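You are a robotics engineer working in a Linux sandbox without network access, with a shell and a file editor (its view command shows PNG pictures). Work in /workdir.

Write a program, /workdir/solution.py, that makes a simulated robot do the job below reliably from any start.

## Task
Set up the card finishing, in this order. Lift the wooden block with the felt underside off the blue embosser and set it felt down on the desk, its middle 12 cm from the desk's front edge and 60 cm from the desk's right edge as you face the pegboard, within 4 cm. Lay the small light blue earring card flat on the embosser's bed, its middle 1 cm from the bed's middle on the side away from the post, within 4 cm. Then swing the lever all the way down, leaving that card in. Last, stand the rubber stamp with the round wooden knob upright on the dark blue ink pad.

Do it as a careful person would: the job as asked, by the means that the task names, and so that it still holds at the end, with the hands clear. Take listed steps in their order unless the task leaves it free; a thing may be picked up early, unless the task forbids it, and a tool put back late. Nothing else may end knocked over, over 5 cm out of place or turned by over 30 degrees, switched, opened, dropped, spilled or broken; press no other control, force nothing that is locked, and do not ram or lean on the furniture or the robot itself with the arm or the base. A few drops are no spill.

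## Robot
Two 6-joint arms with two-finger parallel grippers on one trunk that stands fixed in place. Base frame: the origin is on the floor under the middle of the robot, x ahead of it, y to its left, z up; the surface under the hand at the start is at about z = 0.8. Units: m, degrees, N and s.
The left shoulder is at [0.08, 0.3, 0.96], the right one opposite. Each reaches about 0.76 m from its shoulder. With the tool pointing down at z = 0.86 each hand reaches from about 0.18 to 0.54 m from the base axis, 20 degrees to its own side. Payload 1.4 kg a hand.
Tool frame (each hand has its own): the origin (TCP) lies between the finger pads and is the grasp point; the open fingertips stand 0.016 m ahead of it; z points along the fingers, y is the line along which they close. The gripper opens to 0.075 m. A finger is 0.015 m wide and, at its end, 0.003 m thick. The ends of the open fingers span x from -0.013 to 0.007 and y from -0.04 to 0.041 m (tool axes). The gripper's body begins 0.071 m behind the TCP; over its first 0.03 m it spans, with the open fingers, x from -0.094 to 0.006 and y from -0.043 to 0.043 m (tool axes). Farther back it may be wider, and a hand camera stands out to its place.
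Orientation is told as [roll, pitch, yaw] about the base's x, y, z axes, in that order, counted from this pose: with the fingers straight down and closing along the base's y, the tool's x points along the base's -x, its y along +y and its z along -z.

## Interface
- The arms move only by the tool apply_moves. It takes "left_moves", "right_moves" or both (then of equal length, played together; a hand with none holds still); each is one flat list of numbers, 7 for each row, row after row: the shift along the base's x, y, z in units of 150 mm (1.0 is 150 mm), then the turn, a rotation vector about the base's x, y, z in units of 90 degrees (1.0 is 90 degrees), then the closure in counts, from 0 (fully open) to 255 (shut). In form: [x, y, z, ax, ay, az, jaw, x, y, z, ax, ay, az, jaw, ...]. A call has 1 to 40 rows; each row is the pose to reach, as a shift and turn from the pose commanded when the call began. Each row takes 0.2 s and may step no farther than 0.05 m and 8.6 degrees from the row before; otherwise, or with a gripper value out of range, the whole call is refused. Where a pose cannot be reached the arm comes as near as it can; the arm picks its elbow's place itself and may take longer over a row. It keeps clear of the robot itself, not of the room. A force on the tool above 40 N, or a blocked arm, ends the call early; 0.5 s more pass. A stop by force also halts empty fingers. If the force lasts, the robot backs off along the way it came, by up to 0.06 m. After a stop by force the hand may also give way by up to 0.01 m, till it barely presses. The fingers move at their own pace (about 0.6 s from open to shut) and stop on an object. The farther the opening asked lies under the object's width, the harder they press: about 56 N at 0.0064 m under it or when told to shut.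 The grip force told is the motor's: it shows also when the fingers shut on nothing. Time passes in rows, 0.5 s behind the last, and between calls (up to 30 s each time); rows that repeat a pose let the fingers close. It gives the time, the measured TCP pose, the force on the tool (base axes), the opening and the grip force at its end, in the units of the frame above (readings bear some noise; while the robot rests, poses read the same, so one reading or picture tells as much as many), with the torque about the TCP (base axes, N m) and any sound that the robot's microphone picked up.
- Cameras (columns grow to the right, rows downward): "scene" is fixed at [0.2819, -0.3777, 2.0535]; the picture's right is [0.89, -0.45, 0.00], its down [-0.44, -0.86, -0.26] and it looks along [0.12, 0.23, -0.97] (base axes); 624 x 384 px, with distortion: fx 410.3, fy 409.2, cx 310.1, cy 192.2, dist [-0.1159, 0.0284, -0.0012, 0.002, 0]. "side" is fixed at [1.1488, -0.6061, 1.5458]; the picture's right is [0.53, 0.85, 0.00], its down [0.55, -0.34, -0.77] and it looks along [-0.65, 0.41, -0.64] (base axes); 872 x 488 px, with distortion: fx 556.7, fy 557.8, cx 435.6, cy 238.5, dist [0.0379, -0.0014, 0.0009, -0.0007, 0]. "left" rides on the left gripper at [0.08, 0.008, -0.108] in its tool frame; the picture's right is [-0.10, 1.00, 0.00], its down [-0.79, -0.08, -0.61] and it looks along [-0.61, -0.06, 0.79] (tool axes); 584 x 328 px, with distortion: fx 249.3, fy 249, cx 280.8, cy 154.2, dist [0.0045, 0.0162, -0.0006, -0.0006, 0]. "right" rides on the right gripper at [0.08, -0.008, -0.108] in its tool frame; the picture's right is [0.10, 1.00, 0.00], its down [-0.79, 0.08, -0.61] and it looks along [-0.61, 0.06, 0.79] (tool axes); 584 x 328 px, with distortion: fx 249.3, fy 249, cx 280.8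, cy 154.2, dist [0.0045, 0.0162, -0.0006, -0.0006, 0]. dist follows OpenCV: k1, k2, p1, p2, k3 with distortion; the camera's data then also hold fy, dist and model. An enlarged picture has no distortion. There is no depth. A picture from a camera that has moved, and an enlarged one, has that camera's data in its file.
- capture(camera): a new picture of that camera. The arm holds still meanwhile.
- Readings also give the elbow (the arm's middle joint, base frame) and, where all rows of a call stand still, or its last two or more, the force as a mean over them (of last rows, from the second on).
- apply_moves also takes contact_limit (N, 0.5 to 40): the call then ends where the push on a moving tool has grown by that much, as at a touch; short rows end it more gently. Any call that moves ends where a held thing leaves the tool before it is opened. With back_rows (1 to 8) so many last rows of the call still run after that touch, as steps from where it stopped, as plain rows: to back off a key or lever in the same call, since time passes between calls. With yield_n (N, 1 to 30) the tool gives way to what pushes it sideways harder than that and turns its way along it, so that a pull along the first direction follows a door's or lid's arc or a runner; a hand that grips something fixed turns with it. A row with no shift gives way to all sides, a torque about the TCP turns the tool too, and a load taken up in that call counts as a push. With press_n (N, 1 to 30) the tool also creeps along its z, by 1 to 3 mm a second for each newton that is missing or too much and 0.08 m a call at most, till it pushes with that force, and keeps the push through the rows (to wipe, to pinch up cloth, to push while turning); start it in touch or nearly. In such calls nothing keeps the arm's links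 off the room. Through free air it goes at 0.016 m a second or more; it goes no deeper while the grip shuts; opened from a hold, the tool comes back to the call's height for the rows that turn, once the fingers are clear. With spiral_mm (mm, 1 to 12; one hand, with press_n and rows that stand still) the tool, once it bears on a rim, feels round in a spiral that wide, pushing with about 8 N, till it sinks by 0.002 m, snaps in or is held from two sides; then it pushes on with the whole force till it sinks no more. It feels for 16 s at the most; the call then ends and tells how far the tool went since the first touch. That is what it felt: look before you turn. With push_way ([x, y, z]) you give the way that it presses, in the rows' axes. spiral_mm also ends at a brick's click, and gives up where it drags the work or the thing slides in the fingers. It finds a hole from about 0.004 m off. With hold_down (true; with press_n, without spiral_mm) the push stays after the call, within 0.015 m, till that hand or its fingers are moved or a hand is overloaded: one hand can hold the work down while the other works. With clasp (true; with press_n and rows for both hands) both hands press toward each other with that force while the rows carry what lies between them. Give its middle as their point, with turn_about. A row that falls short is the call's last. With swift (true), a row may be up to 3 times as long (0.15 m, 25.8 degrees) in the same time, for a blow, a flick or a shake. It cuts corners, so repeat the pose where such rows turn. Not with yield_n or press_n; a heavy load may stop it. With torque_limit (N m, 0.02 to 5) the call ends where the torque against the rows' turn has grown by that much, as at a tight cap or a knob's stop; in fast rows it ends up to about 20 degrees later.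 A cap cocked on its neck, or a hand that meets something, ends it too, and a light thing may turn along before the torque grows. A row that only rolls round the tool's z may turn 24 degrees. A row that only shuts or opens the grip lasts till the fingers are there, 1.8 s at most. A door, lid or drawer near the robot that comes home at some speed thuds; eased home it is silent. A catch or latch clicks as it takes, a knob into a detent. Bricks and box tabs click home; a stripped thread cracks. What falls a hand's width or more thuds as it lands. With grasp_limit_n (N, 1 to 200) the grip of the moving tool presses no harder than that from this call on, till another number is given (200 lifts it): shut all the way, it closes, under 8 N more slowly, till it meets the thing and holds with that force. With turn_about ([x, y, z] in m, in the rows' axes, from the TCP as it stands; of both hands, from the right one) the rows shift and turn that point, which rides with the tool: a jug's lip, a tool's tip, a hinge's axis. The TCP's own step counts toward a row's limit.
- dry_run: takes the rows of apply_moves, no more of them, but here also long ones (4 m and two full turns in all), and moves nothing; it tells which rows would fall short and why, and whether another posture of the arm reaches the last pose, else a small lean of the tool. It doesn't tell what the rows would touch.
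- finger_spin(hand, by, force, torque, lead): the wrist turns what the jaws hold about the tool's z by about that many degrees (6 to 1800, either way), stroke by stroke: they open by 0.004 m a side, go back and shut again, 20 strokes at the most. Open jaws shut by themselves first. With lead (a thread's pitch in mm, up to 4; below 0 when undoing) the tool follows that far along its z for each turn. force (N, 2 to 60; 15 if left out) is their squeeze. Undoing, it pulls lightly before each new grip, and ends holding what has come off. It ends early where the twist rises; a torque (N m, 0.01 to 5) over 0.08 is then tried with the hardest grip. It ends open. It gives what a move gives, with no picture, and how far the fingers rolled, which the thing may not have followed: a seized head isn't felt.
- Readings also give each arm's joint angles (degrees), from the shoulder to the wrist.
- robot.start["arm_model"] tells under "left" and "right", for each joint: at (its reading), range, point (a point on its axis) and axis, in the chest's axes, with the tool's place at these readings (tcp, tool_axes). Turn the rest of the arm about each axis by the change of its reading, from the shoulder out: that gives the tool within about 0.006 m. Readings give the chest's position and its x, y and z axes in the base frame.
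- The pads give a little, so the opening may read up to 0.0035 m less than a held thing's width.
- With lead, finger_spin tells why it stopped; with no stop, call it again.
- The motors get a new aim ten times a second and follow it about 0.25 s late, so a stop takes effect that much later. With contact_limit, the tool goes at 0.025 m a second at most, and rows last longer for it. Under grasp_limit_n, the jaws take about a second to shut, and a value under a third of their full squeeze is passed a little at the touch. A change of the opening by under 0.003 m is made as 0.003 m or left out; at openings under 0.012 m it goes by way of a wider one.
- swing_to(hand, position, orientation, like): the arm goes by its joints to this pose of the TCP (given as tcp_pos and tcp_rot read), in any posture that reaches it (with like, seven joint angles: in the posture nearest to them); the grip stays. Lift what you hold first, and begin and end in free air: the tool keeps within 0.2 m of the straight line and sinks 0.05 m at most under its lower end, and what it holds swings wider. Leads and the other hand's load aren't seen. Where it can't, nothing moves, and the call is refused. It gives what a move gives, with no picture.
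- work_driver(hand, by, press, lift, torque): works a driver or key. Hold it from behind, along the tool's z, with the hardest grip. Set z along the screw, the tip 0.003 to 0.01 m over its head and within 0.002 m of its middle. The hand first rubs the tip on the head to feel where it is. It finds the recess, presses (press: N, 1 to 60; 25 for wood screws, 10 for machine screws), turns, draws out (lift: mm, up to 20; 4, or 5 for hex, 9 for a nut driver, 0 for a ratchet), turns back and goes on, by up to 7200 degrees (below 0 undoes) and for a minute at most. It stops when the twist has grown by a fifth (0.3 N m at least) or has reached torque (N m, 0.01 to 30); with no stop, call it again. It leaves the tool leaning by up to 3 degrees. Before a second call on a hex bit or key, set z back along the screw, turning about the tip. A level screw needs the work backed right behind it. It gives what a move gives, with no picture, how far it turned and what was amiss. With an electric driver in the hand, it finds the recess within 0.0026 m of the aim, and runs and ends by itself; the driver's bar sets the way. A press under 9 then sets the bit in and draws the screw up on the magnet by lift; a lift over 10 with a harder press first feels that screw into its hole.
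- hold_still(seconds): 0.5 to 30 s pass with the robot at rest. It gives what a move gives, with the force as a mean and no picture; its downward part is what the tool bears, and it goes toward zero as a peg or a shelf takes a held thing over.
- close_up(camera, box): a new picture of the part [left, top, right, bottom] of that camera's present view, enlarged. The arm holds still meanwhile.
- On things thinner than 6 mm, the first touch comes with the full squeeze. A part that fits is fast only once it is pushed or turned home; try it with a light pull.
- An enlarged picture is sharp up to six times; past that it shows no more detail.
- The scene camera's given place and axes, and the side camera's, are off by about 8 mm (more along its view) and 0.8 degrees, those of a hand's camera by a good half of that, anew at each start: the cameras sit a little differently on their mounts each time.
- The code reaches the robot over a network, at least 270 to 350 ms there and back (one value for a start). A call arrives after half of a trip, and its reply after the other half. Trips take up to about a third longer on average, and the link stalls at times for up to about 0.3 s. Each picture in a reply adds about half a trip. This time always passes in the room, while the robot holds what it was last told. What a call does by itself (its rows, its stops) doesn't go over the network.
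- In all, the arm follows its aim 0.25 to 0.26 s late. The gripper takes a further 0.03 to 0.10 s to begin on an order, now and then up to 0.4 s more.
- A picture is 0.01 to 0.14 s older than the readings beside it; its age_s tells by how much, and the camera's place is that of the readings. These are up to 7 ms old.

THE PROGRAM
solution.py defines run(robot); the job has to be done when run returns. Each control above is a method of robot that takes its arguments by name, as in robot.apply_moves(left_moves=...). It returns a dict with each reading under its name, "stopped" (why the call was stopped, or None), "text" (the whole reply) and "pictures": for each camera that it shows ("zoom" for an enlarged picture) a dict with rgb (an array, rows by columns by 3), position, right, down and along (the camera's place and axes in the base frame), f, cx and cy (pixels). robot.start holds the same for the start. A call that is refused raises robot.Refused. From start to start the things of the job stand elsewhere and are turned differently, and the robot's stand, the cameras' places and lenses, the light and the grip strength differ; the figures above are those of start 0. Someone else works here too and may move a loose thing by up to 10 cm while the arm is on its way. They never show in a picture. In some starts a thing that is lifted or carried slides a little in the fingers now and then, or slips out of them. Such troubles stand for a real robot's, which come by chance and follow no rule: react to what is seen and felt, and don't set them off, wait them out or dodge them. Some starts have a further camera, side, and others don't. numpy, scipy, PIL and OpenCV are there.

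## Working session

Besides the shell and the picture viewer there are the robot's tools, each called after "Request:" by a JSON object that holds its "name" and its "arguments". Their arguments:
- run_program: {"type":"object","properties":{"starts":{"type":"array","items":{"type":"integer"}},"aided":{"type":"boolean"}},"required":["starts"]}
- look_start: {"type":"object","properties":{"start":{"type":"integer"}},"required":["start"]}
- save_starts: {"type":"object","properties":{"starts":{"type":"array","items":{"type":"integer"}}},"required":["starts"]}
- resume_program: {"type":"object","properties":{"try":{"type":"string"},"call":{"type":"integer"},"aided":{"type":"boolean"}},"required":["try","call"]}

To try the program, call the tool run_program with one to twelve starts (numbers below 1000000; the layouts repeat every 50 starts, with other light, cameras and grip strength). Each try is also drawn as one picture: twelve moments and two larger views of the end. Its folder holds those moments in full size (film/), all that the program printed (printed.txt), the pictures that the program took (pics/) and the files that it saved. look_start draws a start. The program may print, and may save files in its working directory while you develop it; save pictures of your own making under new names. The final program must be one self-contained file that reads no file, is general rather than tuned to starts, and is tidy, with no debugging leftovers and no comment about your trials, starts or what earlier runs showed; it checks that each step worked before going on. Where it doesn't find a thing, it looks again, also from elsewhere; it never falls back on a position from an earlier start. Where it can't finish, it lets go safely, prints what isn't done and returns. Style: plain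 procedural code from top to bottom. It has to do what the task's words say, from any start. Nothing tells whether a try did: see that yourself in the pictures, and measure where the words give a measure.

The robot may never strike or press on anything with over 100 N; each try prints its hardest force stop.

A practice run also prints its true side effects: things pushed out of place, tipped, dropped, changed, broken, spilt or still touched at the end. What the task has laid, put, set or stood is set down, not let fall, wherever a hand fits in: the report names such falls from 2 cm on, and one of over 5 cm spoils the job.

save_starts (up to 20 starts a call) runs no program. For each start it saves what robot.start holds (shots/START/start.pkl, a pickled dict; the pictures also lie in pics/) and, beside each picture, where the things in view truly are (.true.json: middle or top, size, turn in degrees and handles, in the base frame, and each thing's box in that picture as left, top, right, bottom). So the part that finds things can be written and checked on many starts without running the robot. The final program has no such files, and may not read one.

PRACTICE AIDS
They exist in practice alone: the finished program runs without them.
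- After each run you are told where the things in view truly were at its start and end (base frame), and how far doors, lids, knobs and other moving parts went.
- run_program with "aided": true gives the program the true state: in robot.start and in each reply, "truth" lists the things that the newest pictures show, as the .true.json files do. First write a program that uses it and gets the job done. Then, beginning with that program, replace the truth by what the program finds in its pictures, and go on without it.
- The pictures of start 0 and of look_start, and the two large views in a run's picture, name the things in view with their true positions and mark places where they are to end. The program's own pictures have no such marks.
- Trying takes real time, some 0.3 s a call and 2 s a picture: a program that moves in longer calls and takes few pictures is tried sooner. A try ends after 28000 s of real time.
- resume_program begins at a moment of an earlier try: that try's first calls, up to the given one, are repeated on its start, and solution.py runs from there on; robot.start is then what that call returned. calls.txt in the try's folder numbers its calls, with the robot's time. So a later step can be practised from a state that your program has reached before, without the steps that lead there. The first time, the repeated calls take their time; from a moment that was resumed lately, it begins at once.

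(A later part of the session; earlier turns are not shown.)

Request:
{"name": "run_program", "arguments": {"starts": [111,112,113,114,115,116,117,118,119,120], "aided": true}}

```text
start 111: the program ran to its end; ended at 909 s after 391 calls; force stops 0; side effects: none; picture: runs/055_start111/film.png
truly, at the start (base frame, m): felt wiping block middle [0.495, 0.005, 0.829], turned -90.0 degrees; desk front top [0.43, 0.0, 0.8], turned -90.0 degrees; earring card middle [0.554, -0.076, 0.8], turned -8.0 degrees; embosser bed top [0.51, 0.05, 0.812], turned -90.0 degrees; embosser lever middle [0.534, 0.05, 0.88], turned to -0.0 degrees (shut 0.0, open 45.0); rubber stamp middle [0.49, 0.356, 0.839], turned -1.0 degrees; ink pad middle [0.367, 0.106, 0.807], turned -140.0 degrees; red jar lid middle [0.615, 0.29, 0.867], turned -90.0 degrees; red bead jar middle [0.615, 0.29, 0.835], turned -90.0 degrees; blue jar lid middle [0.615, 0.365, 0.867], turned -90.0 degrees; blue bead jar middle [0.615, 0.365, 0.835], turned -90.0 degrees; white jar lid middle [0.615, 0.44, 0.867], turned -90.0 degrees; white bead jar middle [0.615, 0.44, 0.835], turned -90.0 degrees; index card middle [0.615, -0.47, 0.801], turned -90.0 degrees; card embosser middle [0.515, 0.05, 0.821], turned -90.0 degrees; bangle middle [0.62, 0.53, 0.803], turned -90.0 degrees
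truly, at the end (base frame, m): felt wiping block middle [0.411, -0.195, 0.817], turned -101.0 degrees; desk front top [0.43, 0.0, 0.8], turned -90.0 degrees; earring card middle [0.497, 0.05, 0.812], turned -111.0 degrees; embosser bed top [0.51, 0.05, 0.812], turned -90.0 degrees; embosser lever middle [0.534, 0.05, 0.88], turned to -0.0 degrees (shut 0.0, open 45.0); rubber stamp middle [0.379, 0.105, 0.854], turned 38.0 degrees; ink pad middle [0.367, 0.106, 0.807], turned -140.0 degrees
truly, parts that move: embosser lever turns from 0 (shut) to 45 (open) degrees: -0 at the start, -0 to 43.8 on the way, -0 at the end; wide shallow drawer slides from 0 (shut) to 360 (open) mm: 0 at the start, 0 to 0 on the way, 0 at the end; counter plus key slides from 0 (shut) to 2 (open) mm: -0 at the start, -0 to -0 on the way, -0 at the end; tare key slides from 0 (shut) to 2 (open) mm: -0 at the start, -0 to -0 on the way, -0 at the end; counter zero key slides from 0 (shut) to 2 (open) mm: -0 at the start, -0 to -0 on the way, -0 at the end; mirror light key slides from 0 (shut) to 2 (open) mm: -0 at the start, -0 to -0 on the way, -0 at the end; mirror head turns from 0 (shut) to 35 (open) degrees: 0 at the start, 0 to 0 on the way, 0 at the end; right top drawer slides from 0 (shut) to 360 (open) mm: 0 at the start, 0 to 0 on the way, 0 at the end
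move_block: the held thing left the tool (test)
lay_card: the held thing left the tool (test)
swing_lever: the card has been shifted
stand_stamp: the held thing left the tool (test)
All done.

start 112: the program ran to its end; ended at 701 s after 291 calls; force stops 0; side effects: none; picture: runs/055_start112/film.png
truly, at the start (base frame, m): felt wiping block middle [0.445, 0.005, 0.829], turned -90.0 degrees; desk front top [0.38, 0.0, 0.8], turned -90.0 degrees; earring card middle [0.457, -0.13, 0.8], turned -55.0 degrees; embosser bed top [0.46, 0.05, 0.812], turned -90.0 degrees; embosser lever middle [0.484, 0.05, 0.88], turned to -0.0 degrees (shut 0.0, open 45.0); rubber stamp middle [0.495, 0.223, 0.839], turned -9.0 degrees; ink pad middle [0.417, 0.31, 0.807], turned 106.0 degrees; red jar lid middle [0.565, 0.29, 0.867], turned -90.0 degrees; red bead jar middle [0.565, 0.29, 0.835], turned -90.0 degrees; blue jar lid middle [0.565, 0.365, 0.867], turned -90.0 degrees; blue bead jar middle [0.565, 0.365, 0.835], turned -90.0 degrees; white jar lid middle [0.565, 0.44, 0.867], turned -90.0 degrees; white bead jar middle [0.565, 0.44, 0.835], turned -90.0 degrees; index card middle [0.565, -0.47, 0.801], turned -90.0 degrees; card embosser middle [0.465, 0.05, 0.821], turned -90.0 degrees; resin pendant middle [0.68, 0.29, 0.803], turned 0.0 degrees
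truly, at the end (base frame, m): felt wiping block middle [0.365, -0.186, 0.817], turned -87.0 degrees; desk front top [0.38, 0.0, 0.8], turned -90.0 degrees; earring card middle [0.452, 0.049, 0.812], turned -20.0 degrees; embosser bed top [0.46, 0.05, 0.812], turned -90.0 degrees; embosser lever middle [0.484, 0.05, 0.88], turned to -0.0 degrees (shut 0.0, open 45.0); rubber stamp middle [0.429, 0.296, 0.854], turned -73.0 degrees; ink pad middle [0.417, 0.31, 0.807], turned 106.0 degrees
truly, parts that move: embosser lever turns from 0 (shut) to 45 (open) degrees: -0 at the start, -0 to 43.8 on the way, -0 at the end; wide shallow drawer slides from 0 (shut) to 360 (open) mm: 0 at the start, 0 to 0 on the way, 0 at the end; counter plus key slides from 0 (shut) to 2 (open) mm: -0 at the start, -0 to -0 on the way, -0 at the end; tare key slides from 0 (shut) to 2 (open) mm: -0 at the start, -0 to -0 on the way, -0 at the end; mirror light key slides from 0 (shut) to 2 (open) mm: -0 at the start, -0 to -0 on the way, -0 at the end; mirror head turns from 0 (shut) to 35 (open) degrees: 0 at the start, 0 to 0 on the way, 0 at the end; right top drawer slides from 0 (shut) to 360 (open) mm: 0 at the start, 0 to 0 on the way, 0 at the end; right middle drawer slides from 0 (shut) to 360 (open) mm: 0 at the start, 0 to 0 on the way, 0 at the end
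move_block: the held thing left the tool (test)
lay_card: the held thing left the tool (test)
swing_lever: the card has been shifted
stand_stamp: the held thing left the tool (test)
All done.

start 113: the program ran to its end; ended at 716 s after 305 calls; force stops 0; side effects: none; picture: runs/055_start113/film.png
truly, at the start (base frame, m): felt wiping block middle [0.495, 0.005, 0.829], turned -90.0 degrees; desk front top [0.43, 0.0, 0.8], turned -90.0 degrees; earring card middle [0.333, -0.113, 0.8], turned 119.0 degrees; embosser bed top [0.51, 0.05, 0.812], turned -90.0 degrees; embosser lever middle [0.534, 0.05, 0.88], turned to -0.0 degrees (shut 0.0, open 45.0); rubber stamp middle [0.548, 0.206, 0.839], turned 65.0 degrees; ink pad middle [0.34, 0.149, 0.807], turned -144.0 degrees; red jar lid middle [0.615, 0.29, 0.867], turned -90.0 degrees; red bead jar middle [0.615, 0.29, 0.835], turned -90.0 degrees; blue jar lid middle [0.615, 0.365, 0.867], turned -90.0 degrees; blue bead jar middle [0.615, 0.365, 0.835], turned -90.0 degrees; white jar lid middle [0.615, 0.44, 0.867], turned -90.0 degrees; white bead jar middle [0.615, 0.44, 0.835], turned -90.0 degrees; index card middle [0.615, -0.47, 0.801], turned -90.0 degrees; card embosser middle [0.515, 0.05, 0.821], turned -90.0 degrees; bangle middle [0.62, 0.53, 0.803], turned -90.0 degrees
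truly, at the end (base frame, m): felt wiping block middle [0.403, -0.186, 0.817], turned -82.0 degrees; desk front top [0.43, 0.0, 0.8], turned -90.0 degrees; earring card middle [0.491, 0.036, 0.812], turned 115.0 degrees; embosser bed top [0.506, 0.05, 0.812], turned -91.0 degrees; embosser lever middle [0.53, 0.05, 0.88], turned to -0.0 degrees (shut 0.0, open 45.0); rubber stamp middle [0.35, 0.153, 0.854], turned 35.0 degrees; ink pad middle [0.34, 0.149, 0.807], turned -144.0 degrees
truly, parts that move: embosser lever turns from 0 (shut) to 45 (open) degrees: -0 at the start, -0 to 45 on the way, -0 at the end; right top drawer slides from 0 (shut) to 360 (open) mm: 0 at the start, 0 to 0 on the way, 0 at the end; wide shallow drawer slides from 0 (shut) to 360 (open) mm: 0 at the start, 0 to 0 on the way, 0 at the end; counter plus key slides from 0 (shut) to 2 (open) mm: -0 at the start, -0 to -0 on the way, -0 at the end; tare key slides from 0 (shut) to 2 (open) mm: -0 at the start, -0 to -0 on the way, -0 at the end; right middle drawer slides from 0 (shut) to 360 (open) mm: 0 at the start, 0 to 0 on the way, 0 at the end; mirror light key slides from 0 (shut) to 2 (open) mm: -0 at the start, -0 to -0 on the way, -0 at the end; mirror head turns from 0 (shut) to 35 (open) degrees: 0 at the start, 0 to 0 on the way, 0 at the end
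move_block: the held thing left the tool (test)
lay_card: the held thing left the tool (test)
swing_lever: the card has been shifted
stand_stamp: the held thing left the tool (test)
All done.

start 114: the program ran to its end; ended at 854 s after 404 calls; force stops 0; side effects: none; picture: runs/055_start114/film.png
truly, at the start (base frame, m): felt wiping block middle [0.495, -0.095, 0.829], turned -90.0 degrees; desk front top [0.43, -0.1, 0.8], turned -90.0 degrees; earring card middle [0.52, -0.266, 0.8], turned 78.0 degrees; embosser bed top [0.51, -0.05, 0.812], turned -90.0 degrees; embosser lever middle [0.534, -0.05, 0.88], turned to -0.0 degrees (shut 0.0, open 45.0); rubber stamp middle [0.493, 0.17, 0.839], turned -169.0 degrees; ink pad middle [0.361, 0.14, 0.807], turned 16.0 degrees; blue jar lid middle [0.615, 0.265, 0.867], turned -90.0 degrees; white jar lid middle [0.615, 0.34, 0.867], turned -90.0 degrees; blue bead jar middle [0.615, 0.265, 0.835], turned -90.0 degrees; white bead jar middle [0.615, 0.34, 0.835], turned -90.0 degrees; red jar lid middle [0.615, 0.19, 0.867], turned -90.0 degrees; red bead jar middle [0.615, 0.19, 0.835], turned -90.0 degrees; bangle middle [0.62, 0.43, 0.803], turned -90.0 degrees; card embosser middle [0.515, -0.05, 0.821], turned -90.0 degrees; wide shallow drawer middle [0.493, -0.089, 0.698], slid to 0.0 (shut 0.0, open 0.36)
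truly, at the end (base frame, m): felt wiping block middle [0.414, -0.292, 0.817], turned -91.0 degrees; desk front top [0.43, -0.1, 0.8], turned -90.0 degrees; earring card middle [0.507, -0.052, 0.812], turned 122.0 degrees; embosser bed top [0.51, -0.05, 0.812], turned -90.0 degrees; embosser lever middle [0.534, -0.05, 0.88], turned to -0.0 degrees (shut 0.0, open 45.0); rubber stamp middle [0.361, 0.14, 0.854], turned -162.0 degrees; ink pad middle [0.361, 0.14, 0.807], turned 15.0 degrees
truly, parts that move: embosser lever turns from 0 (shut) to 45 (open) degrees: -0 at the start, -0 to 43.1 on the way, -0 at the end; wide shallow drawer slides from 0 (shut) to 360 (open) mm: 0 at the start, 0 to 0 on the way, 0 at the end; right top drawer slides from 0 (shut) to 360 (open) mm: 0 at the start, 0 to 0 on the way, 0 at the end; tare key slides from 0 (shut) to 2 (open) mm: -0 at the start, -0 to -0 on the way, -0 at the end; counter plus key slides from 0 (shut) to 2 (open) mm: -0 at the start, -0 to -0 on the way, -0 at the end; counter zero key slides from 0 (shut) to 2 (open) mm: -0 at the start, -0 to -0 on the way, -0 at the end; right middle drawer slides from 0 (shut) to 360 (open) mm: 0 at the start, 0 to 0 on the way, 0 at the end; spray bottle trigger turns from 0 (shut) to 20 (open) degrees: -0 at the start, -0 to -0 on the way, -0 at the end
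get_card_ready: no sight of the card
move_block: the held thing left the tool (test)
lay_card: the held thing left the tool (test)
stand_stamp: the held thing left the tool (test)
stand_stamp: the stamp does not stand on the pad
All done.

start 115: the program ran to its end; ended at 651 s after 294 calls; force stops 0; side effects: stamp tipped; picture: runs/055_start115/film.png
truly, at the start (base frame, m): felt wiping block middle [0.495, -0.095, 0.829], turned -90.0 degrees; desk front top [0.43, -0.1, 0.8], turned -90.0 degrees; earring card middle [0.484, -0.238, 0.8], turned -155.0 degrees; embosser bed top [0.51, -0.05, 0.812], turned -90.0 degrees; embosser lever middle [0.534, -0.05, 0.88], turned to -0.0 degrees (shut 0.0, open 45.0); rubber stamp middle [0.451, 0.089, 0.839], turned 153.0 degrees; ink pad middle [0.348, 0.231, 0.807], turned 164.0 degrees; blue jar lid middle [0.615, 0.265, 0.867], turned -90.0 degrees; white jar lid middle [0.615, 0.34, 0.867], turned -90.0 degrees; blue bead jar middle [0.615, 0.265, 0.835], turned -90.0 degrees; white bead jar middle [0.615, 0.34, 0.835], turned -90.0 degrees; red jar lid middle [0.615, 0.19, 0.867], turned -90.0 degrees; red bead jar middle [0.615, 0.19, 0.835], turned -90.0 degrees; bangle middle [0.62, 0.43, 0.803], turned -90.0 degrees; card embosser middle [0.515, -0.05, 0.821], turned -90.0 degrees; wide shallow drawer middle [0.493, -0.089, 0.698], slid to 0.0 (shut 0.0, open 0.36)
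truly, at the end (base frame, m): felt wiping block middle [0.406, -0.288, 0.817], turned -90.0 degrees; desk front top [0.43, -0.1, 0.8], turned -90.0 degrees; earring card middle [0.503, -0.047, 0.812], turned -128.0 degrees; embosser bed top [0.51, -0.05, 0.812], turned -90.0 degrees; embosser lever middle [0.534, -0.05, 0.88], turned to -0.0 degrees (shut 0.0, open 45.0); rubber stamp middle [0.385, 0.127, 0.816], turned 170.0 degrees; ink pad middle [0.347, 0.232, 0.807], turned 164.0 degrees
truly, parts that move: embosser lever turns from 0 (shut) to 45 (open) degrees: -0 at the start, -0 to 43.3 on the way, -0 at the end; wide shallow drawer slides from 0 (shut) to 360 (open) mm: 0 at the start, 0 to 0 on the way, 0 at the end; right top drawer slides from 0 (shut) to 360 (open) mm: 0 at the start, 0 to 0 on the way, 0 at the end; tare key slides from 0 (shut) to 2 (open) mm: -0 at the start, -0 to -0 on the way, -0 at the end; counter plus key slides from 0 (shut) to 2 (open) mm: -0 at the start, -0 to -0 on the way, -0 at the end; counter zero key slides from 0 (shut) to 2 (open) mm: -0 at the start, -0 to -0 on the way, -0 at the end; right middle drawer slides from 0 (shut) to 360 (open) mm: 0 at the start, 0 to 0 on the way, 0 at the end; spray bottle trigger turns from 0 (shut) to 20 (open) degrees: -0 at the start, -0 to -0 on the way, -0 at the end
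move_block: the held thing left the tool (test)
stand_stamp: the held thing left the tool (test)
stand_stamp: no sight of the stamp
stand_stamp: no sight of the stamp
stand_stamp: no sight of the stamp
stand_stamp: no sight of the stamp
stand_stamp: no sight of the stamp
stand_stamp: no sight of the stamp
Not done: stand the stamp on the ink pad, make sure of the card, make sure of the block, make sure of the stamp

start 116: the program ran to its end; ended at 748 s after 332 calls; force stops 0; side effects: none; picture: runs/055_start116/film.png
truly, at the start (base frame, m): felt wiping block middle [0.445, -0.095, 0.829], turned -90.0 degrees; desk front top [0.38, -0.1, 0.8], turned -90.0 degrees; earring card middle [0.492, -0.292, 0.8], turned -86.0 degrees; embosser bed top [0.46, -0.05, 0.812], turned -90.0 degrees; embosser lever middle [0.484, -0.05, 0.88], turned to -0.0 degrees (shut 0.0, open 45.0); rubber stamp middle [0.479, 0.259, 0.839], turned 33.0 degrees; ink pad middle [0.353, 0.127, 0.807], turned -28.0 degrees; blue jar lid middle [0.565, 0.265, 0.867], turned -90.0 degrees; white jar lid middle [0.565, 0.34, 0.867], turned -90.0 degrees; blue bead jar middle [0.565, 0.265, 0.835], turned -90.0 degrees; white bead jar middle [0.565, 0.34, 0.835], turned -90.0 degrees; red jar lid middle [0.565, 0.19, 0.867], turned -90.0 degrees; red bead jar middle [0.565, 0.19, 0.835], turned -90.0 degrees; bangle middle [0.57, 0.43, 0.803], turned -90.0 degrees; card embosser middle [0.465, -0.05, 0.821], turned -90.0 degrees; wide shallow drawer middle [0.443, -0.089, 0.698], slid to 0.0 (shut 0.0, open 0.36)
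truly, at the end (base frame, m): felt wiping block middle [0.351, -0.294, 0.817], turned -96.0 degrees; desk front top [0.38, -0.1, 0.8], turned -90.0 degrees; earring card middle [0.442, -0.043, 0.812], turned -35.0 degrees; embosser bed top [0.46, -0.05, 0.812], turned -90.0 degrees; embosser lever middle [0.484, -0.05, 0.88], turned to -0.0 degrees (shut 0.0, open 45.0); rubber stamp middle [0.359, 0.133, 0.854], turned -28.0 degrees; ink pad middle [0.353, 0.127, 0.807], turned -28.0 degrees
truly, parts that move: embosser lever turns from 0 (shut) to 45 (open) degrees: -0 at the start, -0 to 45 on the way, -0 at the end; wide shallow drawer slides from 0 (shut) to 360 (open) mm: 0 at the start, 0 to 0 on the way, 0 at the end; tare key slides from 0 (shut) to 2 (open) mm: -0 at the start, -0 to -0 on the way, -0 at the end; right top drawer slides from 0 (shut) to 360 (open) mm: 0 at the start, 0 to 0 on the way, 0 at the end; counter plus key slides from 0 (shut) to 2 (open) mm: -0 at the start, -0 to -0 on the way, -0 at the end; counter zero key slides from 0 (shut) to 2 (open) mm: -0 at the start, -0 to -0 on the way, -0 at the end; right middle drawer slides from 0 (shut) to 360 (open) mm: 0 at the start, 0 to 0 on the way, 0 at the end; mirror light key slides from 0 (shut) to 2 (open) mm: -0 at the start, -0 to -0 on the way, -0 at the end
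move_block: the held thing left the tool (test)
lay_card: the held thing left the tool (test)
stand_stamp: the held thing left the tool (test)
All done.

start 117: the program ran to its end; ended at 759 s after 324 calls; force stops 0; side effects: none; picture: runs/055_start117/film.png
truly, at the start (base frame, m): felt wiping block middle [0.495, -0.045, 0.829], turned -90.0 degrees; desk front top [0.43, -0.05, 0.8], turned -90.0 degrees; earring card middle [0.35, -0.07, 0.8], turned 178.0 degrees; embosser bed top [0.51, 0.0, 0.812], turned -90.0 degrees; embosser lever middle [0.534, 0.0, 0.88], turned to -0.0 degrees (shut 0.0, open 45.0); rubber stamp middle [0.44, 0.243, 0.839], turned 122.0 degrees; ink pad middle [0.382, 0.046, 0.807], turned 167.0 degrees; blue jar lid middle [0.615, 0.315, 0.867], turned -90.0 degrees; blue bead jar middle [0.615, 0.315, 0.835], turned -90.0 degrees; red jar lid middle [0.615, 0.24, 0.867], turned -90.0 degrees; red bead jar middle [0.615, 0.24, 0.835], turned -90.0 degrees; white jar lid middle [0.615, 0.39, 0.867], turned -90.0 degrees; white bead jar middle [0.615, 0.39, 0.835], turned -90.0 degrees; bangle middle [0.62, 0.48, 0.803], turned -90.0 degrees; index card middle [0.615, -0.52, 0.801], turned -90.0 degrees; card embosser middle [0.515, 0.0, 0.821], turned -90.0 degrees
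truly, at the end (base frame, m): felt wiping block middle [0.404, -0.238, 0.817], turned -94.0 degrees; desk front top [0.43, -0.05, 0.8], turned -90.0 degrees; earring card middle [0.503, -0.004, 0.812], turned -138.0 degrees; embosser bed top [0.51, 0.0, 0.812], turned -90.0 degrees; embosser lever middle [0.534, 0.0, 0.88], turned to -0.0 degrees (shut 0.0, open 45.0); rubber stamp middle [0.384, 0.036, 0.854], turned 166.0 degrees; ink pad middle [0.382, 0.046, 0.807], turned 167.0 degrees
truly, parts that move: embosser lever turns from 0 (shut) to 45 (open) degrees: -0 at the start, -0 to 43.4 on the way, -0 at the end; wide shallow drawer slides from 0 (shut) to 360 (open) mm: 0 at the start, 0 to 0 on the way, 0 at the end; tare key slides from 0 (shut) to 2 (open) mm: -0 at the start, -0 to -0 on the way, -0 at the end; right top drawer slides from 0 (shut) to 360 (open) mm: 0 at the start, 0 to 0 on the way, 0 at the end; right middle drawer slides from 0 (shut) to 360 (open) mm: 0 at the start, 0 to 0 on the way, 0 at the end; counter zero key slides from 0 (shut) to 2 (open) mm: -0 at the start, -0 to -0 on the way, -0 at the end; counter plus key slides from 0 (shut) to 2 (open) mm: -0 at the start, -0 to -0 on the way, -0 at the end; mirror light key slides from 0 (shut) to 2 (open) mm: -0 at the start, -0 to -0 on the way, -0 at the end
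move_block: the held thing left the tool (test)
lay_card: the held thing left the tool (test)
stand_stamp: the held thing left the tool (test)
All done.

start 118: the program ran to its end; ended at 755 s after 321 calls; force stops 0; side effects: none; picture: runs/055_start118/film.png
truly, at the start (base frame, m): felt wiping block middle [0.445, 0.005, 0.829], turned -90.0 degrees; desk front top [0.38, 0.0, 0.8], turned -90.0 degrees; earring card middle [0.321, -0.026, 0.8], turned 102.0 degrees; embosser bed top [0.46, 0.05, 0.812], turned -90.0 degrees; embosser lever middle [0.484, 0.05, 0.88], turned to -0.0 degrees (shut 0.0, open 45.0); rubber stamp middle [0.502, 0.22, 0.839], turned 97.0 degrees; ink pad middle [0.305, 0.145, 0.807], turned -65.0 degrees; red jar lid middle [0.565, 0.29, 0.867], turned -90.0 degrees; red bead jar middle [0.565, 0.29, 0.835], turned -90.0 degrees; blue jar lid middle [0.565, 0.365, 0.867], turned -90.0 degrees; blue bead jar middle [0.565, 0.365, 0.835], turned -90.0 degrees; white jar lid middle [0.565, 0.44, 0.867], turned -90.0 degrees; white bead jar middle [0.565, 0.44, 0.835], turned -90.0 degrees; index card middle [0.565, -0.47, 0.801], turned -90.0 degrees; card embosser middle [0.465, 0.05, 0.821], turned -90.0 degrees; resin pendant middle [0.68, 0.29, 0.803], turned 0.0 degrees
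truly, at the end (base frame, m): felt wiping block middle [0.356, -0.198, 0.817], turned -79.0 degrees; desk front top [0.38, 0.0, 0.8], turned -90.0 degrees; earring card middle [0.44, 0.043, 0.812], turned 126.0 degrees; embosser bed top [0.46, 0.05, 0.812], turned -90.0 degrees; embosser lever middle [0.484, 0.05, 0.88], turned to -0.0 degrees (shut 0.0, open 45.0); rubber stamp middle [0.304, 0.156, 0.854], turned 116.0 degrees; ink pad middle [0.304, 0.145, 0.807], turned -65.0 degrees; left top drawer middle [0.441, 0.596, 0.672], slid to 0.0 (shut 0.0, open 0.36)
truly, parts that move: embosser lever turns from 0 (shut) to 45 (open) degrees: -0 at the start, -0 to 43.9 on the way, -0 at the end; wide shallow drawer slides from 0 (shut) to 360 (open) mm: 0 at the start, 0 to 0 on the way, 0 at the end; counter plus key slides from 0 (shut) to 2 (open) mm: -0 at the start, -0 to -0 on the way, -0 at the end; tare key slides from 0 (shut) to 2 (open) mm: -0 at the start, -0 to -0 on the way, -0 at the end; left top drawer slides from 0 (shut) to 360 (open) mm: 0 at the start, 0 to 0 on the way, 0 at the end; right top drawer slides from 0 (shut) to 360 (open) mm: 0 at the start, 0 to 0 on the way, 0 at the end; right middle drawer slides from 0 (shut) to 360 (open) mm: 0 at the start, 0 to 0 on the way, 0 at the end; counter zero key slides from 0 (shut) to 2 (open) mm: -0 at the start, -0 to -0 on the way, -0 at the end
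get_card_ready: no sight of the card
move_block: the held thing left the tool (test)
lay_card: the held thing left the tool (test)
swing_lever: the card has been shifted
stand_stamp: the held thing left the tool (test)
All done.

start 119: the program ran to its end; ended at 717 s after 325 calls; force stops 0; side effects: stamp tipped; picture: runs/055_start119/film.png
truly, at the start (base frame, m): felt wiping block middle [0.495, -0.095, 0.829], turned -90.0 degrees; desk front top [0.43, -0.1, 0.8], turned -90.0 degrees; earring card middle [0.32, -0.177, 0.8], turned -130.0 degrees; embosser bed top [0.51, -0.05, 0.812], turned -90.0 degrees; embosser lever middle [0.534, -0.05, 0.88], turned to -0.0 degrees (shut 0.0, open 45.0); rubber stamp middle [0.54, 0.07, 0.839], turned 83.0 degrees; ink pad middle [0.37, 0.162, 0.807], turned 47.0 degrees; white jar lid middle [0.615, 0.34, 0.867], turned -90.0 degrees; blue jar lid middle [0.615, 0.265, 0.867], turned -90.0 degrees; white bead jar middle [0.615, 0.34, 0.835], turned -90.0 degrees; blue bead jar middle [0.615, 0.265, 0.835], turned -90.0 degrees; red jar lid middle [0.615, 0.19, 0.867], turned -90.0 degrees; red bead jar middle [0.615, 0.19, 0.835], turned -90.0 degrees; bangle middle [0.62, 0.43, 0.803], turned -90.0 degrees; card embosser middle [0.515, -0.05, 0.821], turned -90.0 degrees; wide shallow drawer middle [0.493, -0.089, 0.698], slid to 0.0 (shut 0.0, open 0.36)
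truly, at the end (base frame, m): felt wiping block middle [0.407, -0.292, 0.817], turned -91.0 degrees; desk front top [0.43, -0.1, 0.8], turned -90.0 degrees; earring card middle [0.498, -0.056, 0.812], turned -102.0 degrees; embosser bed top [0.51, -0.05, 0.812], turned -90.0 degrees; embosser lever middle [0.534, -0.05, 0.88], turned to -0.0 degrees (shut 0.0, open 45.0); rubber stamp middle [0.463, 0.096, 0.816], turned 85.0 degrees; ink pad middle [0.37, 0.162, 0.807], turned 47.0 degrees
truly, parts that move: embosser lever turns from 0 (shut) to 45 (open) degrees: -0 at the start, -0 to 43.7 on the way, -0 at the end; wide shallow drawer slides from 0 (shut) to 360 (open) mm: 0 at the start, 0 to 0 on the way, 0 at the end; right top drawer slides from 0 (shut) to 360 (open) mm: 0 at the start, 0 to 0 on the way, 0 at the end; tare key slides from 0 (shut) to 2 (open) mm: -0 at the start, -0 to -0 on the way, -0 at the end; right middle drawer slides from 0 (shut) to 360 (open) mm: 0 at the start, 0 to 0 on the way, 0 at the end; counter plus key slides from 0 (shut) to 2 (open) mm: -0 at the start, -0 to -0 on the way, -0 at the end; counter zero key slides from 0 (shut) to 2 (open) mm: -0 at the start, -0 to -0 on the way, -0 at the end; mirror light key slides from 0 (shut) to 2 (open) mm: -0 at the start, -0 to -0 on the way, -0 at the end
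get_card_ready: no sight of the card
move_block: the held thing left the tool (test)
lay_card: the held thing left the tool (test)
stand_stamp: the held thing left the tool (test)
stand_stamp: no sight of the stamp
stand_stamp: no sight of the stamp
stand_stamp: no sight of the stamp
stand_stamp: no sight of the stamp
stand_stamp: no sight of the stamp
stand_stamp: no sight of the stamp
Not done: stand the stamp on the ink pad, make sure of the card, make sure of the block, make sure of the stamp

start 120: the program ran to its end; ended at 543 s after 238 calls; force stops 0; side effects: none; picture: runs/055_start120/film.png
truly, at the start (base frame, m): felt wiping block middle [0.445, -0.045, 0.829], turned -90.0 degrees; desk front top [0.38, -0.05, 0.8], turned -90.0 degrees; earring card middle [0.51, -0.172, 0.8], turned 176.0 degrees; embosser bed top [0.46, 0.0, 0.812], turned -90.0 degrees; embosser lever middle [0.484, 0.0, 0.88], turned to -0.0 degrees (shut 0.0, open 45.0); rubber stamp middle [0.432, 0.203, 0.839], turned 148.0 degrees; ink pad middle [0.327, 0.051, 0.807], turned -177.0 degrees; blue jar lid middle [0.565, 0.315, 0.867], turned -90.0 degrees; red jar lid middle [0.565, 0.24, 0.867], turned -90.0 degrees; blue bead jar middle [0.565, 0.315, 0.835], turned -90.0 degrees; red bead jar middle [0.565, 0.24, 0.835], turned -90.0 degrees; white jar lid middle [0.565, 0.39, 0.867], turned -90.0 degrees; white bead jar middle [0.565, 0.39, 0.835], turned -90.0 degrees; bangle middle [0.57, 0.48, 0.803], turned -90.0 degrees; index card middle [0.565, -0.52, 0.801], turned -90.0 degrees; resin pendant middle [0.68, 0.295, 0.803], turned 0.0 degrees
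truly, at the end (base frame, m): felt wiping block middle [0.364, -0.262, 0.817], turned -35.0 degrees; desk front top [0.38, -0.05, 0.8], turned -90.0 degrees; earring card middle [0.453, -0.008, 0.812], turned -142.0 degrees; embosser bed top [0.46, 0.0, 0.812], turned -90.0 degrees; embosser lever middle [0.484, 0.0, 0.88], turned to -0.0 degrees (shut 0.0, open 45.0); rubber stamp middle [0.325, 0.051, 0.854], turned 177.0 degrees; ink pad middle [0.326, 0.048, 0.807], turned 180.0 degrees
truly, parts that move: embosser lever turns from 0 (shut) to 45 (open) degrees: -0 at the start, -0 to 43.7 on the way, -0 at the end; wide shallow drawer slides from 0 (shut) to 360 (open) mm: 0 at the start, 0 to 0 on the way, 0 at the end; tare key slides from 0 (shut) to 2 (open) mm: -0 at the start, -0 to -0 on the way, -0 at the end; counter plus key slides from 0 (shut) to 2 (open) mm: -0 at the start, -0 to -0 on the way, -0 at the end; right top drawer slides from 0 (shut) to 360 (open) mm: 0 at the start, 0 to 0 on the way, 0 at the end; counter zero key slides from 0 (shut) to 2 (open) mm: -0 at the start, -0 to -0 on the way, -0 at the end; right middle drawer slides from 0 (shut) to 360 (open) mm: 0 at the start, 0 to 0 on the way, 0 at the end; mirror head turns from 0 (shut) to 35 (open) degrees: 0 at the start, 0 to 0 on the way, 0 at the end
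move_block: the held thing left the tool (test)
stand_stamp: the held thing left the tool (test)
All done.
```

```bash
cd /workdir && python3 dev/acc.py 055; for f in runs/055*/log.txt; do echo $f; grep "DROPPED" $f; done
```

```text
055_start111  block [1 5]     goal est [1 7]     seen off [-3 -5]   | card [-3 0]    emb [0 0]    lev 43.8 | stamp [-9 8]    dyaw -2 z 854 t 907
055_start112  block [5 14]    goal est [5 4]     seen off [-5 16]   | card [2 -1]    emb [0 0]    lev 43.8 | stamp [-17 -8]  dyaw 1 z 854 t 698
055_start113  block [-7 14]   goal est [-3 15]   seen off [-4 5]    | card [-5 -14]  emb [-4 0]   lev 45.0 | stamp [-10 3]   dyaw -1 z 854 t 714
055_start114  block [4 8]     goal est [2 6]     seen off [11 11]   | card [7 -2]    emb [0 0]    lev 43.1 | stamp [0 0]     dyaw 3 z 854 t 852
055_start115  block [-4 12]   goal est [-1 -1]   seen off [-2 15]   | card [3 3]     emb [0 0]    lev 43.3 | stamp [-65 90]  dyaw 6 z 816 t 650
055_start116  block [-9 6]    goal est [-3 9]    seen off [-7 3]    | card [-8 7]    emb [0 0]    lev 45.0 | stamp [2 8]     dyaw 0 z 854 t 745
055_start117  block [-6 12]   goal est [-4 8]    seen off [-1 13]   | card [3 -4]    emb [0 0]    lev 43.4 | stamp [-4 9]    dyaw -1 z 854 t 757
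055_start118  block [-4 2]    goal est [0 6]     seen off [-3 -10]  | card [-10 -7]  emb [0 0]    lev 43.9 | stamp [-10 5]   dyaw 1 z 854 t 753
055_start119  block [-3 8]    goal est [2 9]     seen off [2 8]     | card [-2 -6]   emb [0 0]    lev 43.7 | stamp [15 -113] dyaw 38 z 816 t 717
055_start120  block [4 -12]   goal est [7 -15]   seen off [5 -10]   | card [3 -8]    emb [0 0]    lev 43.7 | stamp [1 -3]    dyaw -3 z 854 t 541
runs/055_start111/log.txt
DROPPED block [442 -130 864] block[466 -66 817] y-100 t0
DROPPED card [462 -44 871] card[490 -55 807] y-134 t170
DROPPED stamp [439 265 894] stamp[473 307 839] y11 t0
runs/055_start112/log.txt
DROPPED block [418 -68 865] block[432 -35 826] y-89 t16
DROPPED card [428 46 851] card[453 49 824] y-19 t19
DROPPED stamp [408 320 892] stamp[429 296 854] y-73 t0
runs/055_start113/log.txt
DROPPED block [472 -40 867] block[486 -5 829] y-93 t0
DROPPED card [454 17 860] card[484 12 830] y113 t37
DROPPED stamp [471 194 889] stamp[515 206 839] y44 t0
runs/055_start114/log.txt
DROPPED block [446 -216 860] block[456 -159 817] y-91 t0
DROPPED card [467 -166 874] card[475 -216 800] y88 t0
DROPPED stamp [392 153 890] stamp[460 162 839] y-170 t0
runs/055_start115/log.txt
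DROPPED block [463 -175 860] block[477 -133 827] y-91 t17
DROPPED stamp [350 218 891] stamp[385 127 816] y170 t89
runs/055_start116/log.txt
DROPPED block [425 -145 863] block[431 -103 829] y-97 t0
DROPPED card [408 -177 872] card[411 -210 800] y-72 t0
DROPPED stamp [403 194 890] stamp[441 211 839] y9 t0
runs/055_start117/log.txt
DROPPED block [451 -144 860] block[468 -100 824] y-93 t11
DROPPED card [466 -164 868] card[480 -227 800] y-166 t0
DROPPED stamp [382 75 892] stamp[394 98 841] y154 t18
runs/055_start118/log.txt
DROPPED block [391 -131 866] block[429 -74 817] y-79 t0
DROPPED card [413 18 841] card[427 32 829] y126 t34
DROPPED stamp [321 149 893] stamp[346 167 839] y114 t0
runs/055_start119/log.txt
DROPPED block [474 -147 862] block[491 -105 829] y-91 t0
DROPPED card [454 -79 846] card[476 -69 831] y-95 t31
DROPPED stamp [451 115 881] stamp[463 96 816] y85 t89
runs/055_start120/log.txt
DROPPED block [395 -203 868] block[445 -151 817] y-35 t0
DROPPED stamp [356 87 889] stamp[350 97 839] y168 t2
```

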